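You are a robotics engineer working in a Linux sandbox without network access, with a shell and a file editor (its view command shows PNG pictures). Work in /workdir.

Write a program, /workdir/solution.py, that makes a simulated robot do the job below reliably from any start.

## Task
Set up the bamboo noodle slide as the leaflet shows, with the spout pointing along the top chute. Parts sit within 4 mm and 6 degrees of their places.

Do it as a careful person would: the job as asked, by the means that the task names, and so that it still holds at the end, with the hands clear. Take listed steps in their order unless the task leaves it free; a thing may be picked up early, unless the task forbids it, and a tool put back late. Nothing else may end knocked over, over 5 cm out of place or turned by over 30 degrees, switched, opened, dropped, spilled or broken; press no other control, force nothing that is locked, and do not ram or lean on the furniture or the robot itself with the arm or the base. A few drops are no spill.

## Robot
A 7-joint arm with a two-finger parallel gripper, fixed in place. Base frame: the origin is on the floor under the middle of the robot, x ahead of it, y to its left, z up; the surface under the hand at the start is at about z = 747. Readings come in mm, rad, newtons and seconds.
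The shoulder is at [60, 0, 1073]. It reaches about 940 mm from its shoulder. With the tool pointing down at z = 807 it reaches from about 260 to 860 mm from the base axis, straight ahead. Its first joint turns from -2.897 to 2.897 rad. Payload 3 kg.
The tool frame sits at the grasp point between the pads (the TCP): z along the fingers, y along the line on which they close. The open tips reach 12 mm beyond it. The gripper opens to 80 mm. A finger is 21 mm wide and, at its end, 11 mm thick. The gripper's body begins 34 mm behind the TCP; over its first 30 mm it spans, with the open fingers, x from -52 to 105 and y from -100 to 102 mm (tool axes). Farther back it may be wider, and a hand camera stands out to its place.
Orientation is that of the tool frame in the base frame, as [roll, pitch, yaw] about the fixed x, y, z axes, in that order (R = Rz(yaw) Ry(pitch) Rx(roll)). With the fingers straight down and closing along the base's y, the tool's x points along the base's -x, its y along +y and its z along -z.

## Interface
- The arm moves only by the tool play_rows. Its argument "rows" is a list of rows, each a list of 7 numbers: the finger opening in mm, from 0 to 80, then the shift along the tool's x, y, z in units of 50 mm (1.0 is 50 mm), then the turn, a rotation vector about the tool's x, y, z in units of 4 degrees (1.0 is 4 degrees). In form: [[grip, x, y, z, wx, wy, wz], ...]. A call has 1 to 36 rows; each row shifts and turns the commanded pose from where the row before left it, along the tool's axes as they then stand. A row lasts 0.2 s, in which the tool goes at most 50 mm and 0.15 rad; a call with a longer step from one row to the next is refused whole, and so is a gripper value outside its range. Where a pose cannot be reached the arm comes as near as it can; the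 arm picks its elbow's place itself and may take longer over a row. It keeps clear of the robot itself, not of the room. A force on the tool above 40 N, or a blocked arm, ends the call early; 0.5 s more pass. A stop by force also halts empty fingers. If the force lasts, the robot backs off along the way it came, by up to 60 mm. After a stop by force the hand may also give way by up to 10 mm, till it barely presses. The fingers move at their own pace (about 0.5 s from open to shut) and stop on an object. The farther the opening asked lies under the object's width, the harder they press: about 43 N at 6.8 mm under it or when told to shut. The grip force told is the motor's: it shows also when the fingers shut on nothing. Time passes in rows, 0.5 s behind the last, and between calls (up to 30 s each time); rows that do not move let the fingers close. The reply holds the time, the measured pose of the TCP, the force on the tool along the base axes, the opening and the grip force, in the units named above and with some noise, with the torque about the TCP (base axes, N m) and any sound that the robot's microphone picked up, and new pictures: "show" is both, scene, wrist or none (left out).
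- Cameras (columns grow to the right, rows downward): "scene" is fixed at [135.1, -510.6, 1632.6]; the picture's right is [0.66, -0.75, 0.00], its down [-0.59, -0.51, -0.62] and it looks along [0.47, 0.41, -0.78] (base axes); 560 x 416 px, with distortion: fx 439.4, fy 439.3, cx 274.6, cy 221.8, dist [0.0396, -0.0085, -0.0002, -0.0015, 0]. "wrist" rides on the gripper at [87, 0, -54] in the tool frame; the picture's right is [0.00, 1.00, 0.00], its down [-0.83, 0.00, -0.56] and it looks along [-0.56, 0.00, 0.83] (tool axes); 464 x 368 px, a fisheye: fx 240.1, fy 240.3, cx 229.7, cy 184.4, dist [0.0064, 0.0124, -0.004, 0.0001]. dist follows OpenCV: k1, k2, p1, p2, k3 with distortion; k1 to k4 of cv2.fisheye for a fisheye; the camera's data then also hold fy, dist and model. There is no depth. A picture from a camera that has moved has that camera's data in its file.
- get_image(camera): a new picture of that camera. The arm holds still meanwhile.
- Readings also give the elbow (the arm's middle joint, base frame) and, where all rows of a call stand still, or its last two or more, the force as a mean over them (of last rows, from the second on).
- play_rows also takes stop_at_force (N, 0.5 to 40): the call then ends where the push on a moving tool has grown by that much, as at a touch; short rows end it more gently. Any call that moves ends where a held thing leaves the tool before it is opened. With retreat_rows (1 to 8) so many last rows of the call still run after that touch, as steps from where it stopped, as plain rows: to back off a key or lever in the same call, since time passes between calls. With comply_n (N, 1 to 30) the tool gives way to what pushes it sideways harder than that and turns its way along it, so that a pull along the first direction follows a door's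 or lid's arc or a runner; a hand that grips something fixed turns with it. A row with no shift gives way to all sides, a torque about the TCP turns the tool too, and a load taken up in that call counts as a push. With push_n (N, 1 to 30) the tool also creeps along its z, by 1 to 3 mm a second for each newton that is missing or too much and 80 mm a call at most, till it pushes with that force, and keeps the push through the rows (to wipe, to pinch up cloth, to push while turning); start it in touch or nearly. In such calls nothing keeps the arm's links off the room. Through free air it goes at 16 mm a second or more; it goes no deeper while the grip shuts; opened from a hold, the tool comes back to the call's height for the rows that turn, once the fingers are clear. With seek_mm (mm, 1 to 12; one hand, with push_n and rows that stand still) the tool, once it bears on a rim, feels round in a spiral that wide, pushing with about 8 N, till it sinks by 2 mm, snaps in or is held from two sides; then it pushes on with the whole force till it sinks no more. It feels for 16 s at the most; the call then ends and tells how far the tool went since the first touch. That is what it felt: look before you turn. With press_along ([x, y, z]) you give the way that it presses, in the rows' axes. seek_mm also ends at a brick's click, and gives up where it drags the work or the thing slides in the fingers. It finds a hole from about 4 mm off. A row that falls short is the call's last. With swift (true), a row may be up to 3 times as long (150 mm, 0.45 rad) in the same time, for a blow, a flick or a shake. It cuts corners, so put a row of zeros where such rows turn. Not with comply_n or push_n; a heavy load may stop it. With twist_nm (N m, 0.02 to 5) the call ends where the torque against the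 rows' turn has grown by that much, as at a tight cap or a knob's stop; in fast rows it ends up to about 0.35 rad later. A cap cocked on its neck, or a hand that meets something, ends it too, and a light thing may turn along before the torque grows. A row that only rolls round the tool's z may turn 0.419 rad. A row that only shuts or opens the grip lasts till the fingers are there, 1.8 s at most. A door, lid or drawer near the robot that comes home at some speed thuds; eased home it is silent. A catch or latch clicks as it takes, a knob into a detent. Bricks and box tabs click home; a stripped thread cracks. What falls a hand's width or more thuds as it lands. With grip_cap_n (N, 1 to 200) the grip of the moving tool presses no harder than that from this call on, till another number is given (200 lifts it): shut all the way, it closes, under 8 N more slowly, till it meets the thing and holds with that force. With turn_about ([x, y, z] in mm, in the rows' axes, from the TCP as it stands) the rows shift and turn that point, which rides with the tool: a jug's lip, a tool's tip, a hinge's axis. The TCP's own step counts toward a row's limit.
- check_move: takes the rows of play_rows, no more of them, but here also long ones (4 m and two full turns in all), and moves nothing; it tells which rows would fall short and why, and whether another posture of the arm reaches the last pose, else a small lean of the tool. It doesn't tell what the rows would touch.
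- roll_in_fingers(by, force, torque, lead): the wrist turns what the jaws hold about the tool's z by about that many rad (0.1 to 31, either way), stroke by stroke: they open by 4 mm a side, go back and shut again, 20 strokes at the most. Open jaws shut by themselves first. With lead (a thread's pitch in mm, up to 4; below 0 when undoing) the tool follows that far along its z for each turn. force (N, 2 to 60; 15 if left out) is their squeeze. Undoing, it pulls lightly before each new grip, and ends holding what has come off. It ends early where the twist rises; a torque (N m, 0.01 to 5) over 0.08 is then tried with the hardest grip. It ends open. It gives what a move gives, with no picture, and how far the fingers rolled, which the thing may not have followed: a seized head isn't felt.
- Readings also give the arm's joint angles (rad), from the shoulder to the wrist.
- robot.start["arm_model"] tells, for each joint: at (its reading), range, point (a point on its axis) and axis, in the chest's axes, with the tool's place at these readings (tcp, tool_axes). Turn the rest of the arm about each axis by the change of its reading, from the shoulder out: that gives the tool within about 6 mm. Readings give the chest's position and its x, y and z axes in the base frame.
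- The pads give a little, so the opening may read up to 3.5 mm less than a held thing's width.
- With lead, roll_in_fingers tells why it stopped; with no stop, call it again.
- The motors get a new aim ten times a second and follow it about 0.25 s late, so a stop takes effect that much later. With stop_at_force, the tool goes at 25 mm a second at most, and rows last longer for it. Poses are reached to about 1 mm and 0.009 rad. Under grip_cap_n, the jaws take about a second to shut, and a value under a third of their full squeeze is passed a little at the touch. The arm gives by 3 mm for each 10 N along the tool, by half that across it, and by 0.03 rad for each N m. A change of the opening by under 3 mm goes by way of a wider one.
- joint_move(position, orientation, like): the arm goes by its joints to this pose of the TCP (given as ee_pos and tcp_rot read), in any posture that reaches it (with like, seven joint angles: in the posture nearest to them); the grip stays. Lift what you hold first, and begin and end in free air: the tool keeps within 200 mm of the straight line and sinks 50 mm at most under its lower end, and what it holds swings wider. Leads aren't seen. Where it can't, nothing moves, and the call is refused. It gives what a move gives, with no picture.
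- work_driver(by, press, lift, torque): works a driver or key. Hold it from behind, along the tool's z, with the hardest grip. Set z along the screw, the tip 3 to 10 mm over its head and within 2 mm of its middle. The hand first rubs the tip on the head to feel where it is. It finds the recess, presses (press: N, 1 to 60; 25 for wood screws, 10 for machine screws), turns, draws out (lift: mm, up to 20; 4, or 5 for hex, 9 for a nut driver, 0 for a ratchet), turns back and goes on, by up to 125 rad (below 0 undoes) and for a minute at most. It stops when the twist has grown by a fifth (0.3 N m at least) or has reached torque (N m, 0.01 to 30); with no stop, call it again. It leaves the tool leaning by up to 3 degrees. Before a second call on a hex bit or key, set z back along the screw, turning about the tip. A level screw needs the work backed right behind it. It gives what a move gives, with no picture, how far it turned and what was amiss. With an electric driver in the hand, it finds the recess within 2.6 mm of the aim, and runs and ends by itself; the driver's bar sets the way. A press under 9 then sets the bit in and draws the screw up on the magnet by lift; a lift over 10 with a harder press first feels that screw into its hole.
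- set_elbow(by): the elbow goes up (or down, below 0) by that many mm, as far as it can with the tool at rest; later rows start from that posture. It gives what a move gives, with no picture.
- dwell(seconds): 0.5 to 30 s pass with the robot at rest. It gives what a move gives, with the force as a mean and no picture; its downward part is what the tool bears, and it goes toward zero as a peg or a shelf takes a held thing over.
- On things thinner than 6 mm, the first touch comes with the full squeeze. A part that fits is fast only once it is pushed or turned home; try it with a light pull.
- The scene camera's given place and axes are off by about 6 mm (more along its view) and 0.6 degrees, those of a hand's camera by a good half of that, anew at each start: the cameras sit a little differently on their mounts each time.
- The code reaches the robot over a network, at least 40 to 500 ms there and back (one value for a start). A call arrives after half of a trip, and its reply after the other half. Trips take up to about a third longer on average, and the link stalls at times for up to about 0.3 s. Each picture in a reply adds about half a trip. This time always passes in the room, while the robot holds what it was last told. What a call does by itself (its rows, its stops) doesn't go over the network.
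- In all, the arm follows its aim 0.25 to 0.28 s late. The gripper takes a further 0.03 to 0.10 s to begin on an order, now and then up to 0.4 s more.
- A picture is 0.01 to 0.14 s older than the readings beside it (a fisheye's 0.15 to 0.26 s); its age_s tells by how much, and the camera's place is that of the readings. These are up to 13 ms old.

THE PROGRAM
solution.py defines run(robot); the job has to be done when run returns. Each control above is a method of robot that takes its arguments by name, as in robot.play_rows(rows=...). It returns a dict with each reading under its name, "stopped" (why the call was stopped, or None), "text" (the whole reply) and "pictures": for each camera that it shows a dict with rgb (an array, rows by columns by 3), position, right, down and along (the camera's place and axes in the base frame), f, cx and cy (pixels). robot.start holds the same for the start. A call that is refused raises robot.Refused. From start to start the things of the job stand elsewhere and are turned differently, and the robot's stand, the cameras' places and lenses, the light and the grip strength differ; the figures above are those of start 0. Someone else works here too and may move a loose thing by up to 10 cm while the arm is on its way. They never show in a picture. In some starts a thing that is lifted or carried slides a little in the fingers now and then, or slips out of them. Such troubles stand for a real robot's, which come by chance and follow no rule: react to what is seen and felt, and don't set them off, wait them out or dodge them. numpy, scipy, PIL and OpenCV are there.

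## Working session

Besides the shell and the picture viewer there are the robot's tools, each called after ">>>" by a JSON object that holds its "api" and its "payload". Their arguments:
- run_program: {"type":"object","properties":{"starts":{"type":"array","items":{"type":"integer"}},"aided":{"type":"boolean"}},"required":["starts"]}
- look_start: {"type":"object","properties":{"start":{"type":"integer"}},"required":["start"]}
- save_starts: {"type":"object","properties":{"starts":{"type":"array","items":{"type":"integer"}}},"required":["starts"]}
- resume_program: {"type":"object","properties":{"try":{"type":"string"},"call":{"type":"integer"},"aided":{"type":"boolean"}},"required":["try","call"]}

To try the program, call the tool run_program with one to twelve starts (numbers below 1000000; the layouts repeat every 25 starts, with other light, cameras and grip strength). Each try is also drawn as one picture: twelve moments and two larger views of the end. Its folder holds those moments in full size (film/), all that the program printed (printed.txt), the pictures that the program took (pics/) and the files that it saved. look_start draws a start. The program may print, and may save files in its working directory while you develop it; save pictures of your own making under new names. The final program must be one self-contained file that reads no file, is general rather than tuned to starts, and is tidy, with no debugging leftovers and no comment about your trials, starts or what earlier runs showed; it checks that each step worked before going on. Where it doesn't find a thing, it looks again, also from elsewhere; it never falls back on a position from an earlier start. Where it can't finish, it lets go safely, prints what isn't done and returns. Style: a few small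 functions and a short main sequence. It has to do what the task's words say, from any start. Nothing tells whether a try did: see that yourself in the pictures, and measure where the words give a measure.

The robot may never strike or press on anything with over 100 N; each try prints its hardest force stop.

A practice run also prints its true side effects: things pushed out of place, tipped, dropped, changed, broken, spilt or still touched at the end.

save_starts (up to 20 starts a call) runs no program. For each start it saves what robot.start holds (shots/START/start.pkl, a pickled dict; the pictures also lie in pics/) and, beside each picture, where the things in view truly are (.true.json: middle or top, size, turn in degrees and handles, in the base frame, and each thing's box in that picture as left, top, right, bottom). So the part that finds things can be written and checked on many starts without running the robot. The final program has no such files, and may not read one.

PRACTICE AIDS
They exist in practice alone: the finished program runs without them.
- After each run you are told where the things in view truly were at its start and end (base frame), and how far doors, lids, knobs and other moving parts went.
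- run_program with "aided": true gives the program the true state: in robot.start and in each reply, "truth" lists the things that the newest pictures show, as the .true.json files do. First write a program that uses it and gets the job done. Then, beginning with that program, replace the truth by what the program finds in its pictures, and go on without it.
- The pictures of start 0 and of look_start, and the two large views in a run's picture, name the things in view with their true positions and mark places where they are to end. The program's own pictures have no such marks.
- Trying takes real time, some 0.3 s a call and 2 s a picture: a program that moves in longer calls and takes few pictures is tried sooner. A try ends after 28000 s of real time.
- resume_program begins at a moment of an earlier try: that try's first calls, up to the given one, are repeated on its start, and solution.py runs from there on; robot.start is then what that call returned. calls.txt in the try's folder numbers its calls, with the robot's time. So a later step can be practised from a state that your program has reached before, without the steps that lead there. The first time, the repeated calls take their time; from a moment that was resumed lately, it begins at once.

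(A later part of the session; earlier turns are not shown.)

```bash
cd /workdir && cat src/g_job.py
```

```text
# ---------------------------------------------------------------- moving a part

HOVER = 55.0
# Where to try after a miss, as seen from the camera: farther, nearer, and to the sides.
NUDGES = [(0, 0), (0, 0), (2.5, 0), (-2.5, 0), (0, 2.5), (0, -2.5), (5, 0), (-5, 0), (9, 0), (-9, 0)]
# How poor a fit has to be for a held part to be sought elsewhere, and where: along, down (mm) and swung (degrees).
SLIDES = [(0.8, list(product((-12, -6, 0, 6, 12), (0, 6), [0]))),
          (0.55, list(product((-8, 0, 8), range(-6, 37, 6), range(-24, 25, 6))))]


def sight(part, view, bench):
    """Brings a part's place up to date from a close picture."""
    seen = refit(part, [view], bench)
    if seen.support < CLEAR and not has_fallen(part):
        seen = best_of([seen, settle(part, [view], bench.things(part), UPRIGHT)])
    if seen.support < FAINT:
        bench.lose(part)
        raise Mishap(f"the {part.shape.name} isn't where it was")
    part.T = seen.thing.T


def backed(T, by):
    """A tool pose drawn upward, the way that the open fingers slide past what stands between them."""
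    return shifted(T, unit(UP - T[2, 1] * T[:3, 1]) * by)


def close_in(arm, bench, move, grip):
    """Brings the open fingers round a part, looking again on the way down."""
    part, arm.opening = move.part, move.hold.opening
    if not arm.cross(backed(move.pick, HOVER), bench.things()):
        raise Mishap(f"no free way to the {part.shape.name}")
    for height in (HOVER, HOVER / 2, 0):
        goal = backed(part.T @ grip, height)
        sight(part, arm.look(goal) if height else arm.look(goal, 4, stop_at_force=8), bench)
        off = untwist(inv(move.pick) @ part.T @ grip)
        if norm(off[:3]) > 12 or norm(off[3:]) > 12 * DEG:
            raise Mishap(f"the {part.shape.name} doesn't stand as planned")
    if norm((part.T @ grip - arm.T)[:3, 3]) > 2.5:
        arm.move(part.T @ grip, 3, stop_at_force=8)


def pick(arm, bench, move):
    """Grips a part and lifts it."""
    part, grip = move.part, inv(move.part.T) @ move.pick
    close_in(arm, bench, move, grip)
    askew = untwist(inv(arm.T) @ part.T @ grip) * [1, 0, 1, 0, 1, 0]
    arm.jaws(0)
    if abs(arm.width - move.hold.width + 1.5) > 3 or arm.width < SHUT:
        arm.jaws(move.hold.opening)
        bench.lose(part)
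        raise Mishap(f"the {part.shape.name} isn't between the fingers")
    arm.load = Thing(part.shape, twist(askew) @ inv(grip))
    arm.move(shifted(arm.T, UP * 30), 8)


def measure(arm, bench, part, view):
    """Finds how the part sits in the fingers, where it may have slid along, slid down or swung."""
    def fitted(T):
        return fit(Thing(part.shape, T), [view], bench.things(part), IN_HAND, (5, 3, 2, 1), view.tool)

    seen = fitted(view.tool @ arm.load.T)
    for doubtful, slides in SLIDES:
        if seen.support < doubtful:
            slid = [fitted(shifted(view.tool @ pose((along, 0, 0), pitch=swing * DEG) @ arm.load.T, -UP * drop))
                    for along, drop, swing in slides]
            best = fitted(best_of(slid).thing.T)
            seen = best if best.support > 1.15 * seen.support else seen
    if seen.support < FAINT:
        raise Mishap(f"the {part.shape.name} can't be seen in the fingers")
    part.T, arm.load.T = seen.thing.T, inv(view.tool) @ seen.thing.T


def bring_over(arm, bench, part, hold, target, above):
    """Carries the held part to above its target, with the hand turned where it has room."""
    others = bench.things(part)
    for _ in range(3):
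        hold = hold._replace(T=inv(arm.load.T))
        _, gap, stand = best_stand(target, part.shape, hold, cloud(others), lift_height(target, others))
        if gap < 1 or not arm.cross(shifted(stand, UP * (above + 20)), others, bench.extent):
            raise Mishap(f"no room to set the {part.shape.name} down")
        measure(arm, bench, part, arm.look())
        slide = untwist(arm.load.T @ hold.T)
        if norm(slide[:3]) < 6 and norm(slide[3:]) < 4 * DEG:
            return stand @ inv(hold.T)
    raise Mishap(f"the {part.shape.name} keeps sliding")


def align(arm, bench, part, spot, above):
    """Lowers the held part to just over a spot in the board's frame, seeing both in one picture.

    Gives the tool's pose that seats the part.
    """
    target = bench.board.T @ spot
    for extra in (12, 6, 2, 0, 0):
        view = arm.look(shifted(target @ inv(arm.load.T), UP * (above + extra)), 20)
        measure(arm, bench, part, view)
        expected, target = target, bench.follow_board([view]) @ spot
        if norm((target - expected)[:3, 3]) > 15:
            raise Mishap("the board has moved")
        error = untwist(inv(part.T) @ shifted(target, UP * (above + extra)))
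        if extra < 10 and norm(error[:2]) < 1 and norm(error[3:]) < 0.012:
            break
    return target @ inv(arm.load.T)


def insert(arm, seated, slack):
    """Feeds the held part down by touch, giving way to the socket's chamfer. Tells whether it got there."""
    for _ in range(3):
        arm.play(arm.line(shifted(arm.aim, UP * (seated[2, 3] - 4 - arm.aim[2, 3])), 2), stop_at_force=5, comply_n=1.5)
        if arm.width < SHUT:
            raise Mishap("the part slipped out")
        height = arm.T[2, 3]
        if height - seated[2, 3] < slack:
            return True
        arm.play([], still=12, push_n=7, comply_n=1.5, press_along=(-arm.T[2, :3]).tolist())
        if height - arm.T[2, 3] < 1.5:
            break
    return False


def seen_seated(arm, bench, part, *spots):
    """A chute can reach its depth with one foot still on top of a peg."""
    view = arm.look()
    measure(arm, bench, part, view)
    board = bench.follow_board([view])
    return any(sits(part, board @ spot) for spot in spots)


def put(arm, bench, part, hold, target):
    """Sets the held part into its place, lets go and looks at it."""
    socket = target[2, 3] > TABLE_Z + 2 and target[2, 2] > 0.9
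    stacked = target[2, 3] > TABLE_Z + 50
    above = 18 if stacked else 24
    spot = inv(bench.board.T) @ bring_over(arm, bench, part, hold, target, above)
    for nudge in NUDGES:
        aim = shifted(spot, pose(yaw=heading(inv(bench.board.T) @ arm.T @ DOWNWARD))[:3, :2] @ nudge)
        if insert(arm, align(arm, bench, part, aim, above), 4 if socket else 8):
            if not stacked or seen_seated(arm, bench, part, spot, aim):
                break
        arm.play(arm.line(shifted(arm.T, UP * 20), 4), comply_n=2)
    else:
        raise Mishap(f"the {part.shape.name} doesn't go in")
    arm.load, part.T = None, bench.board.T @ spot
    arm.jaws(hold.opening)
    if distance(placed(fingers(hold.opening), backed(arm.T, 15)), part.points()).min() < -2:
        arm.move(arm.T @ pose(-UP * 30), 8)
    view = arm.look(backed(arm.T, HOVER), 12)
    bench.follow_board([view])
    sight(part, view, bench)
    if sits(part, bench.board.T @ spot):
        part.T = bench.board.T @ spot


def let_go(arm):
    """Lowers whatever the fingers still hold until it rests, opens them and lifts the hand."""
    if arm.load and arm.width > SHUT:
        arm.play(arm.line(shifted(arm.T, UP * (TABLE_Z + 15 - arm.T[2, 3])), 3), stop_at_force=4)
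        arm.jaws(min(80.0, arm.width + 14))
    arm.load = None
    arm.play(arm.line(backed(arm.T, 40), 10))


def take_back(arm, bench, move, origin):
    """Returns a held part to where it was picked up: by sight if that works, else by touch."""
    part = move.part
    with suppress(Mishap):
        if arm.width > SHUT:
            put(arm, bench, part, move.hold, origin)
    with suppress(Mishap):
        if arm.load and arm.width > SHUT:
            arm.cross(shifted(move.pick, UP * HOVER), bench.things(part), bench.extent)
    if arm.load:
        part.T = arm.T @ arm.load.T
        bench.lose(part)


def carry(arm, bench, move):
    """Takes a part to its target. If that fails, it goes back where it was or is noted as lost."""
    part, origin = move.part, move.part.T
    part.moves += 1
    try:
        pick(arm, bench, move)
        origin = part.T
        put(arm, bench, part, move.hold, move.target)
    except Mishap:
        if arm.load:
            take_back(arm, bench, move, origin)
        let_go(arm)
        part.failed_holds += (move.hold.T,)
        raise
    finally:
        if has_fallen(part):
            bench.lose(part)  # only a look from several sides tells where its ends are


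# ---------------------------------------------------------------- choosing the next move

PATIENCE = 18  # moves and mishaps in a row that finish no step
TIGHT, ROOMY = 1, 7  # gaps round the hand that will just do, and that are enough
FAR_LYING = 800.0  # how far out a fallen part may be laid down


def ways_to_rest(part):
    """Level poses on the table, a quarter turn apart: from upright to the one with the side up that is up now."""
    if not has_fallen(part):
        return [np.eye(4)]
    if part.shape in CHUTES:
        side = np.copysign(90 * DEG, part.T[2, 1])
        turns = [pose(roll=side), pose(roll=np.pi) @ pose(pitch=-CHUTE_SLOPE)][:1 + (part.T[2, 2] < -0.5)]
    else:
        turns = [pose(pitch=-90 * DEG) @ pose(yaw=-np.arctan2(part.T[2, 1], part.T[2, 0]))]
    return [np.eye(4)] + [resting(part.shape, turn) for turn in turns]


def free_spots(bench, shape, others, rest=np.eye(4)):
    """Poses in which a part can wait, on the open table or else in the holder; the roomiest first."""
    lying = rest[2, 2] < 0.7
    turns = range(0, 360, 30) if lying else range(0, 360, 45) if shape in TURN_MATTERS else [0]
    few, nearest, spots = apply(rest, shape.points[::len(shape.points) // 16]), KDTree(cloud(others)[:, :2]), []
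    for x, y, turn in product(range(-560, 561, 40), range(-120, 401, 40), turns):
        at = apply(bench.board.T, (x, y, 0))
        T = pose(at, np.arctan2(at[1], at[0]) + turn * DEG)
        own = apply(T, few)[:, :2]
        gap = min(nearest.query(own, distance_upper_bound=130)[0].min(), margin(bench.extent, own) + 5, 130)
        if gap > 30 and norm(at[:2]) < (FAR_LYING if lying else np.inf):
            spots.append((gap - 0.25 * abs(norm(at[:2]) - 600), turn, T @ rest))
    chosen = {turn: [] for turn in turns}
    for _, turn, T in sorted(spots, key=lambda spot: -spot[0]):
        if all(norm(T[:3, 3] - at) > 70 for at in chosen[turn]) and len(chosen[turn]) < 16:
            chosen[turn].append(T[:3, 3])
            yield T
    if shape in POSTS and not lying:
        yield from (T for T in bench.slots if all(norm(t.T[:3, 3] - T[:3, 3]) > 20 or t.shape is HOLDER for t in others))


def gap_of(chain):
    return min(move.gap for move in chain)


def first_roomy(chains):
    """The first chain of plans with enough room, or else the roomiest that will do, or None."""
    tight = []
    for chain in chains:
        if gap_of(chain) >= ROOMY:
            return chain
        tight += [chain] * int(gap_of(chain) >= TIGHT)
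    return max(tight, key=lambda chain: gap_of(chain) - len(chain), default=None)


def by_stages(to, shape, stages, others):
    """A chain of plans through the poses, if the later ones can be done."""
    onward = []
    for spot, goal in zip(stages, stages[1:]):
        onward.append(planner(Thing(shape, spot), others)(goal))
        if onward[-1].gap < TIGHT:
            return onward
    return [to(stages[0]), *onward]


def ways(bench, part, target, others):
    """Chains of plans that take a part to a target or, if there is none or the part lies, stand it on the table."""
    to, shape, turns = planner(part, others, rough=True), part.shape, ways_to_rest(part)
    if target is not None:
        yield [planner(part, others)(target)]
    if to(part.T).gap < TIGHT:
        return
    last = [] if target is None or has_fallen(part) else [target]
    for i, rest in enumerate(turns):
        for spot in free_spots(bench, shape, others, rest):
            yield by_stages(to, shape, [spot @ inv(rest) @ turn for turn in turns[i::-1]] + last, others)


def in_the_way(thing, chain):
    points = cloud([thing])
    return any(hand_room([move.pick, move.place], move.hold.opening, points).min() < min(move.gap, ROOMY) - 0.01
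               or distance(placed(move.part.shape.solids, move.target), points).min() < 30
               or covered(move.part.T, move.part.shape, [thing]) for move in chain)


def blockers(bench, part, target):
    """The few things that keep a part from its target, and the chain of plans that works without them."""
    built, others, found = list(filter(None, bench.placed())), list(bench.fixtures), []
    chain = first_roomy(ways(bench, part, target, others))
    loose = sorted((t for t in bench.parts if t not in built), key=lambda t: (-t.moves, t.shape.height))
    for thing in built + loose:
        if chain and thing is not part:
            other = first_roomy(ways(bench, part, target, others + [thing])) if in_the_way(thing, chain) else chain
            if other and (thing in built or gap_of(other) > min(gap_of(chain), ROOMY) - 2):
                chain, others = other, others + [thing]
            else:
                found.append(thing)
    return (built[-1:] if set(found) & set(built) else found[::-1]), chain


def ways_to_make_room(bench, part, target, depth=2):
    """Plans that move aside what blocks a part, or what blocks that in turn. Steps are undone from the last."""
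    found, chain = blockers(bench, part, target)
    if chain and not found and depth > 1:
        yield chain
    for thing in found:
        others = bench.things(thing)
        to = planner(thing, others, rough=True)
        yield from ([to(spot)] for spot in free_spots(bench, thing.shape, others)
                    if not in_the_way(Thing(thing.shape, spot), chain))
    for thing in found * (depth > 1):
        yield from ways_to_make_room(bench, thing, None, depth - 1)


def strays(part):
    """Whether a loose part has tipped or come to rest on top of something."""
    return part.T[2, 2] < 0.99 or part.T[2, 3] > TABLE_Z + HOLDER_FLOOR + 2.5


def next_move(bench):
    """The plan for the first step that isn't done, or for what has to be moved before it."""
    built = bench.placed()
    shape, spot = STEPS[built.index(None)]
    loose, target = [t for t in bench.parts if t not in built], bench.board.T @ spot
    part = max((t for t in loose if t.shape is shape or strays(t)),
               key=lambda t: (strays(t), t.shape is shape and min(planner(t, bench.things(t))(target).gap, 20)))
    target = target if part.shape is shape else None
    chain = first_roomy(one_after_another(ways(bench, part, target, bench.things(part)),
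                                          ways_to_make_room(bench, part, target)))
    if not chain:
        raise Defeat(f"no way to move the {part.shape.name}")
    return chain[0]


def build(arm, bench):
    """Does the first step that isn't done, again and again, until all are and a last look agrees."""
    in_doubt, most_done, rounds_left = False, 0, PATIENCE
    while rounds_left:
        try:
            if in_doubt:
                in_doubt = False
                review(bench, look_at(arm, spots_of(bench.board, ROUNDS[0]), bench.things()))
            while bench.lost:
                find_again(arm, bench, max(bench.lost, key=lambda t: t.shape.size))
            if None in bench.placed():
                carry(arm, bench, next_move(bench))
            else:
                review(bench, look_at(arm, spots_of(bench.board, OVER_BOARD), bench.things()))
                if not bench.lost:
                    return
        except Mishap as mishap:
            print(f"Trying again: {mishap}")
            in_doubt = not bench.lost
        done = len(STEPS) - bench.placed().count(None)
        most_done, rounds_left = max(most_done, done), PATIENCE if done > most_done else rounds_left - 1
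    raise Defeat("no headway")


def run(robot):
    arm, bench = Arm(robot), None
    try:
        bench = survey(arm)
        build(arm, bench)
        print("The slide is set up.")
    except (Defeat, Mishap, robot.Refused) as reason:
        placed = bench.placed() if bench else [None] * len(STEPS)
        undone = [shape.name for (shape, _), part in zip(STEPS, placed) if part is None]
        print(f"Stopped: {reason}. Not set up: {', '.join(undone) or 'nothing, but the last look failed'}.")
        with suppress(robot.Refused):
            let_go(arm)
```

```bash
cd /workdir && cat src/a_model.py src/e_arm.py
```

```text
"""Sets up the bamboo noodle slide in the leaflet's order.

Parts are found by fitting their outlines to the hand camera's pictures. Each is gripped where the
hand has room, measured in the fingers, fed into its place by touch and looked at again.
Lengths are in mm, angles in rad, and a pose is a 4 x 4 matrix in the base frame.
"""
from collections import Counter, namedtuple
from contextlib import suppress
from dataclasses import dataclass
from functools import cache
from itertools import chain as one_after_another, islice, product

import cv2
import numpy as np
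from numpy.linalg import inv, norm
from scipy.spatial import KDTree
from scipy.spatial.transform import Rotation

# ---------------------------------------------------------------- geometry

UP = np.array([0.0, 0.0, 1.0])
DEG = np.pi / 180


def pose(at=(0, 0, 0), yaw=0.0, pitch=0.0, roll=0.0):
    T = np.eye(4)
    T[:3, :3] = Rotation.from_euler("xyz", [roll, pitch, yaw]).as_matrix()
    T[:3, 3] = at
    return T


def twist(six):
    """The pose made of a shift and a rotation vector."""
    T = pose(six[:3])
    T[:3, :3] = Rotation.from_rotvec(six[3:]).as_matrix()
    return T


def untwist(T):
    return np.r_[T[:3, 3], Rotation.from_matrix(T[:3, :3]).as_rotvec()]


def shifted(T, by):
    out = T.copy()
    out[..., :3, 3] += by
    return out


def apply(T, points):
    return np.asarray(points, float) @ T[:3, :3].T + T[:3, 3]


def unit(v):
    return v / (norm(v, axis=-1, keepdims=True) + 1e-9)


def heading(T):
    return np.arctan2(T[1, 0], T[0, 0])


def wrap(angle):
    return (angle + np.pi) % (2 * np.pi) - np.pi


def dot(a, b):
    return (a * b).sum(axis=-1)


def angle_between(a, b):
    return np.arccos(np.clip(dot(unit(a), unit(b)), -1, 1))


def spaced(lo, hi, step):
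    """Middles of equal cells that fill a range."""
    n = max(1, round((hi - lo) / step))
    return lo + (np.arange(n) + 0.5) * (hi - lo) / n


# A solid is a box, cut down to the space between two cylinders about its own z axis.
Solid = namedtuple("Solid", "T lo hi outer inner wall cap")
NO_LIMIT = 1e4


def box(lo, hi, colour=None, T=np.eye(4)):
    return Solid(T, np.array(lo, float), np.array(hi, float), NO_LIMIT, 0.0, colour, colour)


def tube(outer, inner, z0, z1, wall=None, cap=None, T=np.eye(4), cut=NO_LIMIT):
    lo, hi = [-min(cut, outer), -outer, z0], [outer, outer, z1]
    return Solid(T, np.array(lo, float), np.array(hi, float), outer, inner, wall, cap)


def placed(solids, T):
    return [s._replace(T=T @ s.T) for s in solids]


def distance(solids, points):
    """Distance of each point from the nearest solid, below zero inside one."""
    best = np.full(len(points), np.inf)
    for s in solids:
        p = s.T[:3, :3].T @ (points - s.T[:3, 3]).T
        d = np.maximum(s.lo[:, None] - p, p - s.hi[:, None])
        if s.outer < NO_LIMIT:
            r = np.hypot(p[0], p[1])
            d[0] = np.maximum(d[0], np.maximum(r - s.outer, s.inner - r) if s.inner else r - s.outer)
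            d[1] = -NO_LIMIT
        best = np.minimum(best, norm(np.maximum(d, 0), axis=0) + np.minimum(d.max(axis=0), 0))
    return best


def hidden(solids, eye, points):
    """Which points have a solid between them and the eye."""
    length = norm(points - eye, axis=1)
    rays = (points - eye) / length[:, None]
    covered = np.zeros(len(points), bool)
    for s in solids:
        o, d = (eye - s.T[:3, 3]) @ s.T[:3, :3], s.T[:3, :3].T @ rays.T + 1e-9
        a, b = (s.lo - o)[:, None] / d, (s.hi - o)[:, None] / d
        t0, t1 = np.maximum(np.minimum(a, b).max(axis=0), 0), np.minimum(np.maximum(a, b).min(axis=0), length - 1)
        if (t1 <= t0).all():
            continue
        flat = d[0] ** 2 + d[1] ** 2
        middle = -(o[:2] @ d[:2]) / flat
        miss = o[:2] @ o[:2] - flat * middle ** 2
        halves = [np.sqrt(np.maximum(r * r - miss, 0) / flat) for r in (s.outer - 0.4, s.inner)]
        chords = [np.maximum(np.minimum(t1, middle + h) - np.maximum(t0, middle - h), 0) for h in halves]
        covered |= chords[0] - chords[1] > 0.5
    return covered


# ---------------------------------------------------------------- the things

# Colours as log(green / red), log(blue / green), both taken against the board's, with their
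# spreads, and whether such a face may also end where it gets darker, or lighter.
PINE, CREAM, GREEN, STRAW, CEDAR, PEG, PAPER, GLOSS, WALNUT = range(9)
COLOURS = np.array([[0.00, 0.00, 0.11, 0.16, 1, 0],
                    [0.05, -0.06, 0.10, 0.20, 1, 0],
                    [0.25, -0.58, 0.15, 0.32, 0, 0],
                    [-0.06, -0.30, 0.08, 0.17, 1, 0],
                    [-0.18, -0.12, 0.14, 0.18, 1, 0],
                    [-0.07, -0.08, 0.11, 0.20, 1, 0],
                    [0.09, 0.16, 0.07, 0.12, 1, 0],
                    [0.27, -0.38, 0.14, 0.45, 1, 1],
                    [-0.15, -0.03, 0.08, 0.14, 1, 1]])


def ring_rows(radius, z, inward, normal, colour, step, centre=(0, 0)):
    """Outline rows along a circle; the two directions are given as (outward, upward) parts."""
    a = spaced(0, 2 * np.pi, min(step / radius, 0.4))
    out = np.c_[np.cos(a), np.sin(a), 0 * a]
    return np.c_[out * radius + [*centre, z], out * inward[0] + UP * inward[1],
                 out * normal[0] + UP * normal[1], 0 * a + colour]


def face_rows(s, axis, side, colour, step):
    """Outline rows along the four borders of one face of a box."""
    rows, axes, ends = [], np.eye(3), {-1: s.lo, 1: s.hi}
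    for across, end in product({0, 1, 2} - {axis}, (-1, 1)):
        along = 3 - axis - across
        for t in spaced(s.lo[along], s.hi[along], step):
            p = axes[axis] * ends[side] + axes[across] * ends[end] + axes[along] * t
            rows.append(np.r_[p, -end * axes[across], side * axes[axis], colour])
    return np.array(rows)


def outline(s, step):
    """A solid's sharp borders: point, direction into the face, the face's normal, its colour."""
    rows = [np.zeros((0, 10))]
    if s.outer == NO_LIMIT and s.cap is not None:
        rows.append(face_rows(s, 2, 1, s.cap, step))
    elif s.outer < NO_LIMIT:
        for z, side in ((s.lo[2], -1), (s.hi[2], 1)):
            if s.wall is not None:
                rows.append(ring_rows(s.outer, z, (0, -side), (1, 0), s.wall, step))
            for radius, way in ((s.outer, -1), (s.inner, 1)):
                if radius and s.cap is not None:
                    rows.append(ring_rows(radius, z, (way, 0), (0, side), s.cap, step))
    return kept_rows(s, np.vstack(rows))


def kept_rows(s, rows):
    """Those of a solid's own rows that its cut leaves, in the frame that it stands in."""
    return turned_rows(s.T, rows[rows[:, 0] >= s.lo[0] - 1e-6])


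def turned_rows(T, rows):
    R = T[:3, :3].T
    return np.hstack([apply(T, rows[:, :3]), rows[:, 3:6] @ R, rows[:, 6:9] @ R, rows[:, 9:]])


def flanks(s, eye, step):
    """Outline rows along the two lines where a round wall turns away from the eye."""
    e = apply(inv(s.T), eye)
    away = norm(e[:2])
    if s.wall is None or away - s.outer < 0.2 * max(e[2] - s.hi[2], s.lo[2] - e[2], 1):
        return np.zeros((0, 10))
    zs = spaced(s.lo[2], s.hi[2], step)
    side = np.repeat([-1, 1], len(zs))
    a = np.arctan2(e[1], e[0]) + side * np.arccos(s.outer / away)
    x, y, o = np.cos(a), np.sin(a), 0 * a
    rows = np.transpose([x * s.outer, y * s.outer, np.tile(zs, 2), -x, -y, o, side * y, -side * x, o, o + s.wall])
    return kept_rows(s, rows)


def skin(s, step):
    """Points spread over a solid's outside."""
    lines = [np.linspace(a, b, int((b - a) / step) + 2) for a, b in zip(s.lo, s.hi)]
    if s.outer == NO_LIMIT:
        p = np.array(list(product(*lines)))
        return apply(s.T, p[((p == s.lo) | (p == s.hi)).any(axis=1)])
    a = np.linspace(0, 2 * np.pi, 4 * int(s.outer * 1.6 / step + 2), endpoint=False)
    rings = [(s.outer, z) for z in lines[2]] + [(s.inner, s.hi[2])] * bool(s.inner)
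    p = np.vstack([np.c_[r * np.cos(a), r * np.sin(a), 0 * a + z] for r, z in rings])
    return apply(s.T, p[p[:, 0] >= s.lo[0] - 1e-6])


class Shape:
    """A kind of thing. Its origin is the middle of its foot and its z points up."""

    def __init__(self, name, solids, step=3.0, coarse=7.0, extra=()):
        self.name, self.solids, self.step = name, solids, step
        rows = np.vstack([outline(s, step) for s in solids] + list(extra))
        self.rows = rows[distance(solids, rows[:, :3] + 0.5 * rows[:, 3:6] + 0.5 * rows[:, 6:9]) > 0]
        self.points = np.vstack([skin(s, coarse) for s in solids])
        self.height = self.points[:, 2].max()
        self.middle = UP * self.height / 2
        self.size = norm(self.points - self.middle, axis=1).max()


TABLE_Z, BOARD_THICK, BOARD_BEVEL = 747.0, 26.0, 1.4
POST_RADIUS, PEG_LENGTH = 13.0, 12.0
CHUTE_SLOPE, CHUTE_RIM = 3.45 * DEG, 52.5


def on_table(T):
    """The upright pose on the table with the same place and heading."""
    return pose((*T[:2, 3], TABLE_Z), heading(T))


def post_shape(name, height):
    shoulder = height - PEG_LENGTH
    node = np.arange(35, shoulder, 46)[-1]
    solids = [tube(POST_RADIUS, 0, 0, shoulder, GREEN, GLOSS),
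              tube(5, 0, shoulder, height - 1, PEG), tube(4.4, 0, shoulder, height, None, PEG)]
    return Shape(name + " post", solids,
                 extra=[ring_rows(13.6, node + 0.7 * side, (0, side), (1, 0), GLOSS, 3) for side in (-1, 1)])


def cup_shape(name, height, *more):
    return Shape(name, [tube(24, 20, 0, height, GREEN, CREAM), tube(22, 0, -0.55, 5), *more])


def chute_shape(name, length, feet, cut=4):
    """Water runs along x, from the closed end to the open one."""
    end, rim = length / 2, pose((1.4, 0, CHUTE_RIM), pitch=CHUTE_SLOPE)
    axis, closed_end = rim @ pose(-UP * cut, pitch=90 * DEG), pose(apply(rim, (-end, 0, 0)) - UP * cut, pitch=90 * DEG)
    arcs = [(axis, ring_rows(20, end, (0, -1), (-1, 0), CREAM, 3)),
            (axis, ring_rows(24, end, (-1, 0), (0, 1), CREAM, 3)),
            (closed_end, ring_rows(24.5, 0, (-1, 0), (0, -1), CREAM, 3))]
    extra = [turned_rows(T, rows[rows[:, 0] > 0]) for T, rows in arcs]
    walls = np.vstack([face_rows(box((-end, -24, -1), (end, 24, 0)), 1, side, GREEN, 4) for side in (-1, 1)])
    extra.append(turned_rows(rim, walls[walls[:, 5] < 0]))
    blocks = [box((x - 14, -25, 0), (x + 14, 25, 38 - x * CHUTE_SLOPE)) for x in (-feet, feet)]
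    extra += [face_rows(block, *face, CEDAR, 4) for block in blocks for face in ((1, -1), (1, 1), (2, -1))]
    solids = [tube(24, 20, -end + 2, end, GREEN, T=axis, cut=cut), tube(20, 0, -end + 3, -end + 7, T=axis, cut=cut),
              box((-end, -24, -1), (end, -20, 0), CREAM, rim), box((-end, 20, -1), (end, 24, 0), CREAM, rim),
              box((-end + 3, -20, -1), (-end + 7, 20, 0), CREAM, rim)]
    return Shape(name, solids + blocks, step=4.0, extra=extra)


TUB = Shape("tub", [tube(52, 47.2, 0, 50, None, CEDAR), tube(50, 0, 0, 6)])
SIEVE = Shape("sieve", [tube(56, 52, 28, 42, STRAW, STRAW), tube(44, 38, 14, 28), tube(37, 0, 0, 14)])
CUP = cup_shape("dipping cup", 55)
SPOUT_CUP = cup_shape("spout cup", 78, tube(5, 0, 24, 62, STRAW, STRAW, pose(UP * 32.5, pitch=97 * DEG)))
SHORTEST, SHORT, TALL, TALLEST = POSTS = [
    post_shape(*kind) for kind in (("shortest", 70), ("short", 116), ("tall", 162), ("tallest", 212))]
LONG_CHUTE, SHORT_CHUTE = CHUTES = chute_shape("long chute", 270, 60), chute_shape("short chute", 170, 40)
TURN_MATTERS = (*CHUTES, SPOUT_CUP)

TABLE = Shape("table", [box((-600, -350, -1), (600, 350, 0), WALNUT)], step=15.0, coarse=100.0)
HOLES = ([(-125, -55, 53), (-20, 3, 25), (60, 3, 25)]
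         + [(x, y, 13.5) for x, y in ((-20, -70), (100, -70), (145, -15), (145, 65), (60, 75), (-60, 75), (-170, 75))])
BOARD = Shape("board", [box((-200, -120, 0), (200, 120, BOARD_THICK - BOARD_BEVEL), PINE)], step=8.0, coarse=10.0,
              extra=[ring_rows(r, BOARD_THICK - BOARD_BEVEL, (1, 0), (0, 1), PINE, 5.0, (x, y)) for x, y, r in HOLES])
HOLDER, HOLDER_FLOOR = Shape("holder", [box((-195, -24, 0), (195, 24, 20))], coarse=10.0), 4.0
HOLDER_SLOTS = [pose((x, 0, HOLDER_FLOOR)) for x in range(-168, 169, 56)]
LEAFLET_LEAN, LEAFLET_SLANT = 28 * DEG, 297.0
LEAFLET = Shape("leaflet", [box((-210, 0, -2), (210, LEAFLET_SLANT, 0), PAPER, pose(roll=90 * DEG - LEAFLET_LEAN))],
                step=8.0, coarse=12.0)


def fingers(opening):
    """The two fingers in the tool frame, thicker towards their roots."""
    parts = []
    for side, (z0, z1, thick) in product((-1, 1), ((0, 12, 12), (-12, 0, 17), (-23, -12, 22), (-34, -23, 27))):
        y0, y1 = sorted((side * opening / 2, side * (opening / 2 + thick)))
        parts.append(box((-10.5, y0, z0), (10.5, y1, z1)))
    return parts


PALM_SEEN = box((-23, -102, -55), (23, 102, -36))
HAND = [box((-23, -102, -55), (23, 102, -34)), box((-32, -102, -105), (32, 102, -55)), box((-53, -18, -92), (-20, 18, -45)),
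        box((72, -14, -80), (108, 14, -40)), box((20, -6, -105), (90, 6, -60)),
        box((-44, -92, -150), (44, 92, -105)), tube(52, 0, -290, -105)]

# The leaflet's steps: the part, its place on the board, its height over the sockets' floor and its turn.
SOCKET_FLOOR = 8.0
STEPS = [(shape, pose((x, y, SOCKET_FLOOR + z), turn * DEG)) for shape, x, y, z, turn in (
    (TUB, -125, -55, 0, 0), (SIEVE, -125, -55, 22, 0), (CUP, -20, 3, 0, 0), (CUP, 60, 3, 0, 0),
    (SHORTEST, -20, -70, 0, 0), (SHORTEST, 100, -70, 0, 0), (SHORT, 145, -15, 0, 0), (SHORT, 145, 65, 0, 0),
    (TALL, 60, 75, 0, 0), (TALL, -60, 75, 0, 0), (TALLEST, -170, 75, 0, 0),
    (LONG_CHUTE, 40, -70, 58, 180), (SHORT_CHUTE, 145, 25, 104, -90), (LONG_CHUTE, 0, 75, 150, 0),
    (SPOUT_CUP, -170, 75, 200, 0))]


# ---------------------------------------------------------------- the arm

SHUT = 0.8  # the opening of fingers that hold nothing


class Mishap(Exception):
    """A move didn't go as planned."""


class Defeat(Exception):
    """The job can't be finished."""


class Arm:
    def __init__(self, robot):
        self.robot, self.reading, self.camera = robot, robot.start, Camera()
        self.aim, self.opening, self.load = self.T, 80.0, None

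    @property
    def T(self):
        return tool_pose(self.reading)

    @property
    def width(self):
        return self.reading["gripper_width"]

    def play(self, poses, still=0, show=None, **options):
        """Goes through the poses, and tells why it was stopped if it was."""
        path = [self.aim, *poses]
        steps = [untwist(inv(a) @ b) for a, b in zip(path, poses)] + [np.zeros(6)] * still
        rows = [[float(v) for v in (self.opening, *s[:3] / 50, *s[3:] / (4 * DEG))] for s in steps]
        while rows:
            batch, rows = rows[:36], rows[36:]
            self.reading = self.robot.play_rows(rows=batch, **options, **({"show": show} if show and not rows else {}))
            if self.reading["stopped"] or "push_n" in options or "comply_n" in options:
                self.aim = self.T
                return self.reading["stopped"]
        self.aim = self.steadied(path[-1])
        return None

    def steadied(self, aim):
        """The commanded pose isn't told: it is reckoned from the rows and drawn towards the readings."""
        off = untwist(inv(aim) @ self.T)
        shares = [max(0.3, 1 - lag / (norm(part) + 1e-9)) for part, lag in ((off[:3], 1.0), (off[3:], 0.007))]
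        return aim @ twist(off * np.repeat(shares, 3))

    def line(self, goal, step):
        shift, turn = goal[:3, 3] - self.aim[:3, 3], untwist(inv(self.aim) @ goal)[3:]
        n = int(max(norm(shift), norm(turn) * 300) / step) + 1
        return [shifted(self.aim @ twist(np.r_[0, 0, 0, turn * i / n]), shift * i / n) for i in range(1, n + 1)]

    def follow(self, poses, **options):
        """A move through free air."""
        why = self.play(poses, **options)
        if why:
            raise Mishap(why)

    def move(self, goal, step=30.0, **options):
        self.follow(self.line(goal, step), **options)

    def look(self, goal=None, step=30.0, **options):
        """Moves straight to the goal, if there is one, and takes a picture at rest."""
        self.follow([] if goal is None else self.line(goal, step), still=2, show="wrist", **options)
        return View(self.reading, "wrist", self.camera)

    def cross(self, goal, things, extent=None):
        """Goes up and across to above the goal, if there is a free way."""
        solids = HAND + fingers(max(self.width, self.opening)) + (self.load.solids() if self.load else [])
        way = route(self.aim, goal, solids, cloud(things), extent)
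        if way:
            self.follow(way)
        return bool(way)

    def jaws(self, opening):
        self.opening = opening
        self.play([], still=1)
```

```bash
cd /workdir && cat src/f_survey.py; cat t18.py mc1.py x3.py
```

```text
# ---------------------------------------------------------------- looking round

CAMERA_AT, CLEAR_SIGHT = np.array([87.0, 0, -54]), np.array([-0.41, 0, 0.91])
ABOVE_ALL = TABLE_Z + 300
FAINT, FAIR, CLEAR = 0.27, 0.42, 0.65  # shares of an outline that the pictures bear out
# Spots in the board's frame and how the hand is turned for each: a first round, and a second from elsewhere.
ROUNDS = [[(-380, -20, 0), (-450, 120, 50), (-230, 250, -50), (-100, 220, 0), (80, 240, 40), (100, 220, 0),
           (400, 130, -50), (400, -30, 30)],
          [(520, 50, 100), (250, 250, -60), (0, 0, 90), (-100, 350, 10), (-400, 330, -30), (-540, 0, -60), (-300, 0, 110)]]
LEANS_IN_SLOT = [pose(yaw=yaw * DEG, pitch=lean * DEG)
                 for lean, step in ((0, 360), (8, 60), (16, 20)) for yaw in range(0, 360, step)]
OVER_BOARD = [(60, 0, 100), (-60, 0, -80)]
KIT = [TALLEST, TALL, TALL, SHORT, SHORT, TUB, SIEVE, SPOUT_CUP, CUP, CUP,
       LONG_CHUTE, LONG_CHUTE, SHORT_CHUTE, SHORTEST, SHORTEST]


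def sits(part, target):
    """Whether a part is in its place; a round one may be turned any way."""
    off = inv(target) @ part.T
    turn = norm(untwist(off)[3:]) if part.shape in TURN_MATTERS else angle_between(off[:3, 2], UP)
    return norm(apply(off, part.shape.middle) - part.shape.middle) < 4.5 and turn < 4 * DEG


class Bench:
    """What is known to stand on the table."""

    def __init__(self, board):
        self.board, self.fixtures, self.parts, self.lost = board, [board], [], []
        self.extent, self.slots = None, []

    def things(self, *without):
        return [t for t in self.fixtures + self.parts if t not in without]

    def placed(self):
        """For each of the leaflet's steps, the part that sits in its place, or None."""
        known = [t for t in self.parts if t not in self.lost]
        return [next((t for t in known if t.shape is shape and sits(t, self.board.T @ spot)), None)
                for shape, spot in STEPS]

    def missing(self):
        have = Counter(t.shape for t in self.parts)
        return [shape for i, shape in enumerate(KIT) if KIT[:i].count(shape) >= have[shape]]

    def lose(self, part):
        if part not in self.lost:
            self.lost.append(part)

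    def follow_board(self, views):
        """The board is loose: moves it, with all that sits in it, to where the pictures show it."""
        seen = fit(self.board, views, self.things(self.board), STANDING, (5, 3, 2, 1))
        if seen.count > 40 and seen.support < FAINT:
            elsewhere = find_board(views[0], self.board.T[:2, 3], (130, 130))
            seen = elsewhere if elsewhere.count > 150 and elsewhere.support > FAIR else seen
        if seen.count < 60 or seen.support < FAINT:
            return self.board.T
        change = on_table(seen.thing.T) @ inv(self.board.T)
        for thing in [self.board, *filter(None, self.placed())]:
            thing.T = change @ thing.T
        return seen.thing.T


def viewpoint(spot, turn, lowest, slant, things):
    """A tool pose from which the camera has a clear sight of a spot; turn and slant (degrees) as far as the arm allows."""
    for share, height, lean in product((1, 0.6, 0.3), np.arange(lowest, 1250, 30), (-15, 0, 15, 30, -30)):
        T = hand_pose((0, 0, 0), np.arctan2(spot[1], spot[0]) + share * turn * DEG, (slant + lean) * DEG)
        eye, ray = apply(T, CAMERA_AT), apply(T, CLEAR_SIGHT)
        T[:3, 3] = spot - eye + ray * (height + eye[2] - spot[2]) / ray[2]
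        if ease(T) > 20 and hand_room([T], 80, cloud(things))[0] > 22:
            return T
    return None


def look_at(arm, spots, things, lowest=ABOVE_ALL, slant=0):
    """Pictures of the spots, each given with the hand's turn, as far as the arm gets there."""
    arm.opening = 80.0
    stands = [viewpoint(spot, turn, lowest, slant, things) for spot, turn in spots]
    return [arm.look(T) for T in stands if T is not None and arm.cross(T, things)]


def spots_of(board, spots):
    return [(apply(board.T, (x, y, 0)), turn) for x, y, turn in spots]


def whole_chart(board, views):
    return Chart(views, board.T @ pose((0, 100, 0)), 680, 380)


def locate_board(arm):
    """The board from the scene camera, then from the hand's."""
    scene = View(arm.robot.start, "scene", Camera())
    for turn in (0, 70, -70):
        rough = find_board(scene, (420, 200), (450, 550))
        spot = rough.thing.T[:3, 3] if rough.support > FAIR else apply(pose(yaw=turn * DEG / 2), (550, 0, TABLE_Z))
        view = look_at(arm, [(spot, turn)], [Thing(BOARD, pose(spot))])[0]
        near = find_board(view, spot[:2], (300, 300))
        if near.support > CLEAR:
            learn_tint(near.thing, [view])
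            return near.thing, [view]
        scene = View({**arm.reading, **arm.robot.get_image(camera="scene")}, "scene", Camera())
    raise Defeat("the board wasn't found")


def holder_of(posts):
    """The holder lies under the row of longer posts."""
    feet = np.array([p.T[:2, 3] for p in posts])
    a, b = max(product(feet, feet), key=lambda ends: norm(ends[0] - ends[1]))
    return Thing(HOLDER, pose((*(a + b) / 2, TABLE_Z), np.arctan2(*(b - a)[::-1])))


def extent_of(bench, views):
    """The outline of the table, or, if its edges aren't clear, of what stands on it."""
    guesses = [Thing(TABLE, bench.board.T @ pose(yaw=turn * DEG) @ pose((0, 190, 0))) for turn in range(-6, 7, 3)]
    table = best_of(fit(guess, views, reaches=(40, 20, 10, 5)) for guess in guesses)
    points = table.thing.points() if table.support > FAIR else cloud(bench.things())
    return cv2.convexHull(points[:, :2].astype(np.float32))


def survey(arm):
    """Finds the board, the leaflet and every part, and learns the camera's errors on the way."""
    board, views = locate_board(arm)
    bench = Bench(board)
    for spots in ROUNDS:
        views += look_at(arm, spots_of(board, spots), [board])
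        calibrate(board, views)
        learn_tint(board, views)
        chart = whole_chart(board, views)
        bench.fixtures, bench.parts = [board], []
        for shape in [LEAFLET] + KIT:
            found = search(chart, shape, bench.things(), [pose(UP * HOLDER_FLOOR * (shape in POSTS[1:]))])
            if found.support > FAINT:
                (bench.fixtures if shape is LEAFLET else bench.parts).append(found.thing)
        if not bench.missing() and len(bench.fixtures) > 1:
            break
    else:
        raise Defeat("not found: " + (", ".join(shape.name for shape in bench.missing()) or "leaflet"))
    close = look_at(arm, spots_of(board, OVER_BOARD), bench.things(), 890)
    calibrate(board, views + close, bench.things(board), reaches=(4, 2, 1.5, 1, 1))
    for part in bench.parts:
        part.T = fit(part, best_views(part, views, bench.things(part)), bench.things(part), reaches=(3, 2, 1)).thing.T
    holder = holder_of([t for t in bench.parts if t.shape in POSTS[1:]])
    bench.fixtures.append(holder)
    bench.extent, bench.slots = extent_of(bench, views), [holder.T @ slot for slot in HOLDER_SLOTS]
    return bench


def refit(part, views, bench):
    others, play = bench.things(part), UPRIGHT if angle_between(part.T[:3, 2], UP) < DEG else LEANING
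    return fit(part, best_views(part, views, others), others, play, (6, 4, 2, 1))


def review(bench, views):
    """Notes as lost the parts that the pictures should show and don't."""
    bench.follow_board(best_views(bench.board, views, []))
    socketed = [part for part, (_, spot) in zip(bench.placed(), STEPS) if spot[2, 3] == SOCKET_FLOOR]
    for part in bench.parts:
        near = [view for view in views if norm(view.T[:3, 3] - part.middle()) < 420]
        if near and part not in bench.lost + socketed:
            seen = refit(part, near, bench)
            if seen.count > 100 and (seen.support < FAINT or norm(seen.thing.middle() - part.middle()) > 5):
                bench.lose(part)


def resting(shape, turn, level=0.0):
    """The pose of a turned part whose middle is over the origin and whose lowest point is at a level."""
    T = turn @ pose(-shape.middle)
    return shifted(T, UP * (level - apply(T, shape.points)[:, 2].min()))


def rests(shape, levels, tilts, rolls=(0,)):
    """Poses in which a part is rolled and tilted by those angles (degrees) and rests at one of the levels."""
    return [resting(shape, pose(pitch=tilt * DEG, roll=roll * DEG), level) for tilt, roll, level in product(tilts, rolls, levels)]


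def usual_rests(shape):
    return rests(shape, [0, BOARD_THICK], [0, 90] if can_roll(shape) else [0], [0, -90, 90] if shape in CHUTES else [0])


def odd_rests(shape):
    """A fallen part may lean on something or lie on top of it."""
    if shape in CHUTES:
        return rests(shape, [4, 28, 54], [-24, -11, 0, 11, 24], [-125, -90, -60, -30, 0, 30, 60, 90, 125, 180])
    return rests(shape, [2, 16, 32, 50], [0, 20, 45, 68, 80, 90, 100, 112, 180] if can_roll(shape) else [0, 14, 28, 42])


def in_sockets(bench, part, views):
    """Fits of a part in the empty places that would take it. In the holder's wide slots a post may lean."""
    shape, others = part.shape, bench.things(*bench.lost)
    spots = [(bench.board.T @ spot, [np.eye(4)], UPRIGHT) for kind, spot in STEPS
             if kind is shape or kind in POSTS and shape in POSTS]
    if shape in POSTS:
        spots += [(slot, LEANS_IN_SLOT, ANYHOW) for slot in bench.slots]
    for T, leans, play in spots:
        if all(norm(t.T[:3, 3] - T[:3, 3]) > 10 or t.shape is HOLDER for t in others):
            near = best_views(Thing(shape, T), views, others)
            rough = best_of(fit(Thing(shape, T @ lean), near, others, play, (8, 4)) for lean in leans)
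            yield fit(rough.thing, near, others, play, (8, 6, 5, 4, 3, 2, 1))


def look_round(arm, bench, part, spot, turns):
    spots = [(np.r_[spot[:2], TABLE_Z], turn) for turn in turns]
    return look_at(arm, spots, bench.things(*bench.lost), TABLE_Z + max(240, part.shape.height + 70), 15)


def find_near(arm, bench, part, spot):
    """Looks round a spot from three sides for a lost part, and tells whether it is there."""
    views = look_round(arm, bench, part, spot, (0, 75, -75))
    if not views:
        return False
    review(bench, views)
    chart, others = Chart(views, pose((*spot[:2], TABLE_Z)), 220, 220), bench.things(*bench.lost)
    seated = [seen for seen in in_sockets(bench, part, views) if seen.count > 60]
    seen = best_of([search(chart, part.shape, others, usual_rests(part.shape), ANYHOW), *seated])
    if seen.support < CLEAR:
        seen = best_of([seen, search(chart, part.shape, others, odd_rests(part.shape), ANYHOW)])
    if FAINT < seen.support < CLEAR:
        views += look_round(arm, bench, part, seen.thing.middle(), (-40, 40))
        seen = jostle(seen.thing, views, others)
    if seen.support < FAIR:
        return False
    T = seen.thing.T
    part.T = pose(T[:3, 3], heading(T)) if angle_between(T[:3, 2], UP) < 4 * DEG else T
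    bench.lost.remove(part)
    return True


def find_again(arm, bench, part):
    """Looks for a lost part where it was last, then all over the table, then from elsewhere."""
    if find_near(arm, bench, part, part.middle()):
        return
    views = []
    for spots in ROUNDS:
        views += look_at(arm, spots_of(bench.board, spots), bench.things(*bench.lost))
        review(bench, views)
        guess = search(whole_chart(bench.board, views), part.shape, bench.things(*bench.lost), usual_rests(part.shape), ANYHOW)
        if guess.thing and find_near(arm, bench, part, guess.thing.middle()):
            return
    raise Defeat(f"the {part.shape.name} wasn't found")
from dev import *
def bench_of(s):
    b,P,leaf=layout(s);bench=Bench(b);bench.parts=list(P)
    bench.fixtures+=[leaf,holder_of([t for t in P if t.shape in POSTS[1:]])]
    bench.slots=[bench.fixtures[-1].T@T for T in HOLDER_SLOTS];y=min((-90,-45),key=lambda a:abs(a*DEG-heading(b.T)))*DEG
    bench.extent=cv2.convexHull(Thing(TABLE,pose(b.T[:3,3],y)@pose((0,195,0))).points()[:, :2].astype(np.float32));return bench
def dry(bench,steps=30,every=False):
    out=[];n=0
    try:
        for n in range(steps):
            placed=bench.placed()
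            if None not in placed: break
            shape,spot=STEPS[placed.index(None)]
            move=next_move(bench);part,T=move.part,move.target
            r=route(shifted(move.pick,UP*30),shifted(move.place,UP*40),HAND+fingers(move.hold.width)+placed_(part.shape.solids,inv(move.hold.T)),cloud(bench.things(part)))
            final=np.allclose(T,bench.board.T@spot)
            c=np.degrees(polar(move.pick)[4:6]).round()
            if every or not final or move.gap<11 or r is None or abs(c[0])>30: out.append(('' if final else 'lay ' if T[2,2]<.7 else 'park ')+f"{part.shape.name.replace(' post','')}:{move.gap:.0f}/{c[0]:.0f}"+(f"/r{c[1]:.0f}" if c[1] else '')+(' NOROUTE' if r is None else ''))
            part.T=T;part.moves+=1
        else: out.append('...')
    except Defeat as e: out.append('DEFEAT '+str(e))
    return out
placed_=placed
if __name__=='__main__':
  for s in map(int,sys.argv[1:]):
    t0=time.time();out=dry(bench_of(s));print(s,round(time.time()-t0),'s',' | '.join(out),flush=True)
# drop Monte Carlo: python mc1.py first last step
from t18 import *
def table_of(bench):
    y=min((-90,-45),key=lambda a:abs(a*DEG-heading(bench.board.T)))*DEG;return pose(bench.board.T[:3,3],y)@pose((0,200,0))
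def case(seed):
    rng=np.random.default_rng(seed);s=seed%25;seq=pickle.load(open(f'seq/{s}.pkl','rb'));bench=bench_of(s);tab=table_of(bench)
    if 'TABLE' in globals(): bench.table=Thing(TABLE,tab)
    ok=[k for k,(Ts,i,r) in enumerate(seq) if bench.parts[i].shape in (*POSTS,CUP,SPOUT_CUP,*CHUTES)];k=rng.choice(ok);Ts,i,r=seq[k]
    for t,T in zip(bench.parts,Ts): t.T=T
    part=bench.parts[i];others=bench.things(part);p=r[rng.integers(len(r))];sol=[x for t in others for x in t.solids()]
    for n in range(400):
        at=p[:2]+rng.normal(0,45+n/4,2);T=pose((*at,747),rng.uniform(0,7))@rests(part.shape,[0],[90])[0]
        if part.shape in CHUTES: T=pose((*at,747),rng.uniform(0,7))@resting(part.shape,[pose(roll=90*DEG),pose(roll=-90*DEG),pose(roll=np.pi)@pose(pitch=-CHUTE_SLOPE)][seed%3])
        if part.shape is SPOUT_CUP: T=pose((*at,747+24),rng.uniform(0,7))@pose(pitch=90*DEG)@pose(-part.shape.middle,rng.choice([-1,1])*115*DEG)
        m=apply(inv(bench.board.T),apply(T,part.shape.middle))
        if abs(m[0])<195 and abs(m[1])<115: T=shifted(T,UP*26)
        m=apply(inv(tab),apply(T,part.shape.middle));l=apply(inv(bench.fixtures[1].T),apply(T,part.shape.middle))
        if distance(sol,apply(T,part.shape.points)).min()>0.5 and abs(m[0])<590 and abs(m[1])<340 and not(abs(l[0])<210 and l[1]>0): break
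    part.T=T;return bench,part,k
def rel(bench,p): return apply(inv(bench.board.T),p)[:2].round().astype(int).tolist()
def recover(bench,part,most=12):
    out=[]
    try:
        for n in range(most):
            move=next_move(bench);final=any(np.allclose(move.target,bench.board.T@sp) for _,sp in STEPS)
            r=route(shifted(move.pick,UP*30),shifted(move.place,UP*40),HAND+fingers(move.hold.width)+placed_(move.part.shape.solids,inv(move.hold.T)),cloud(bench.things(move.part)))
            move.part.T=move.target;move.part.moves+=1
            out.append(('put ' if final else 'lay ' if lies(move.part) else 'stand ' if move.part is part else 'park ')+('' if move.part is part else move.part.shape.name.replace(' post',''))+('' if final else str(rel(bench,move.part.middle())))+f":{move.gap:.0f}"+(' NOROUTE' if r is None else ''))
            if not lies(part): return 'ok',out
    except Defeat as e: return 'FAIL',out
    return 'LOOP',out
if __name__=='__main__':
  for seed in (range(*map(int,sys.argv[1:4])) if sys.argv[1]!='-' else map(int,sys.argv[2:])):
    bench,part,k=case(seed);t0=time.time();d=f"{seed} {part.shape.name} {rel(bench,part.middle())} z{part.middle()[2]-747:.0f}"
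    res,out=recover(bench,part);print(res,d,f'{time.time()-t0:.0f}s',' | '.join(out),flush=True)
# dev: drop things on purpose in transit
import random
_cross=Arm.cross;DROPS=[0];RNG=random.Random(int(time.time()*1000)+id(DROPS))
def _cross2(s,goal,things,extent=None):
    if s.load and norm((goal-s.T)[:2,3])>60 and DROPS[0]<4 and RNG.random()<DROP_P.get(s.load.shape.name.split()[-1],0):
        DROPS[0]+=1
        solids = HAND + fingers(max(s.width, s.opening)) + s.load.solids()
        way = route(s.aim, goal, solids, cloud(things),extent);k=RNG.randint(1,len(way))
        s.play(way[:k]);REC.say('DROP',s.load.shape.name,k,'of',len(way),'foot height',round((s.T@s.load.T)[2,3]-747))
        s.jaws(min(80,s.width+8));s.play([],still=2);s.jaws(0);raise Mishap('dropped on purpose')
    return _cross(s,goal,things,extent)
Arm.cross=_cross2
DROP_P=dict(tub=.25,sieve=.25,cup=.15,post=.1,chute=.5)
```

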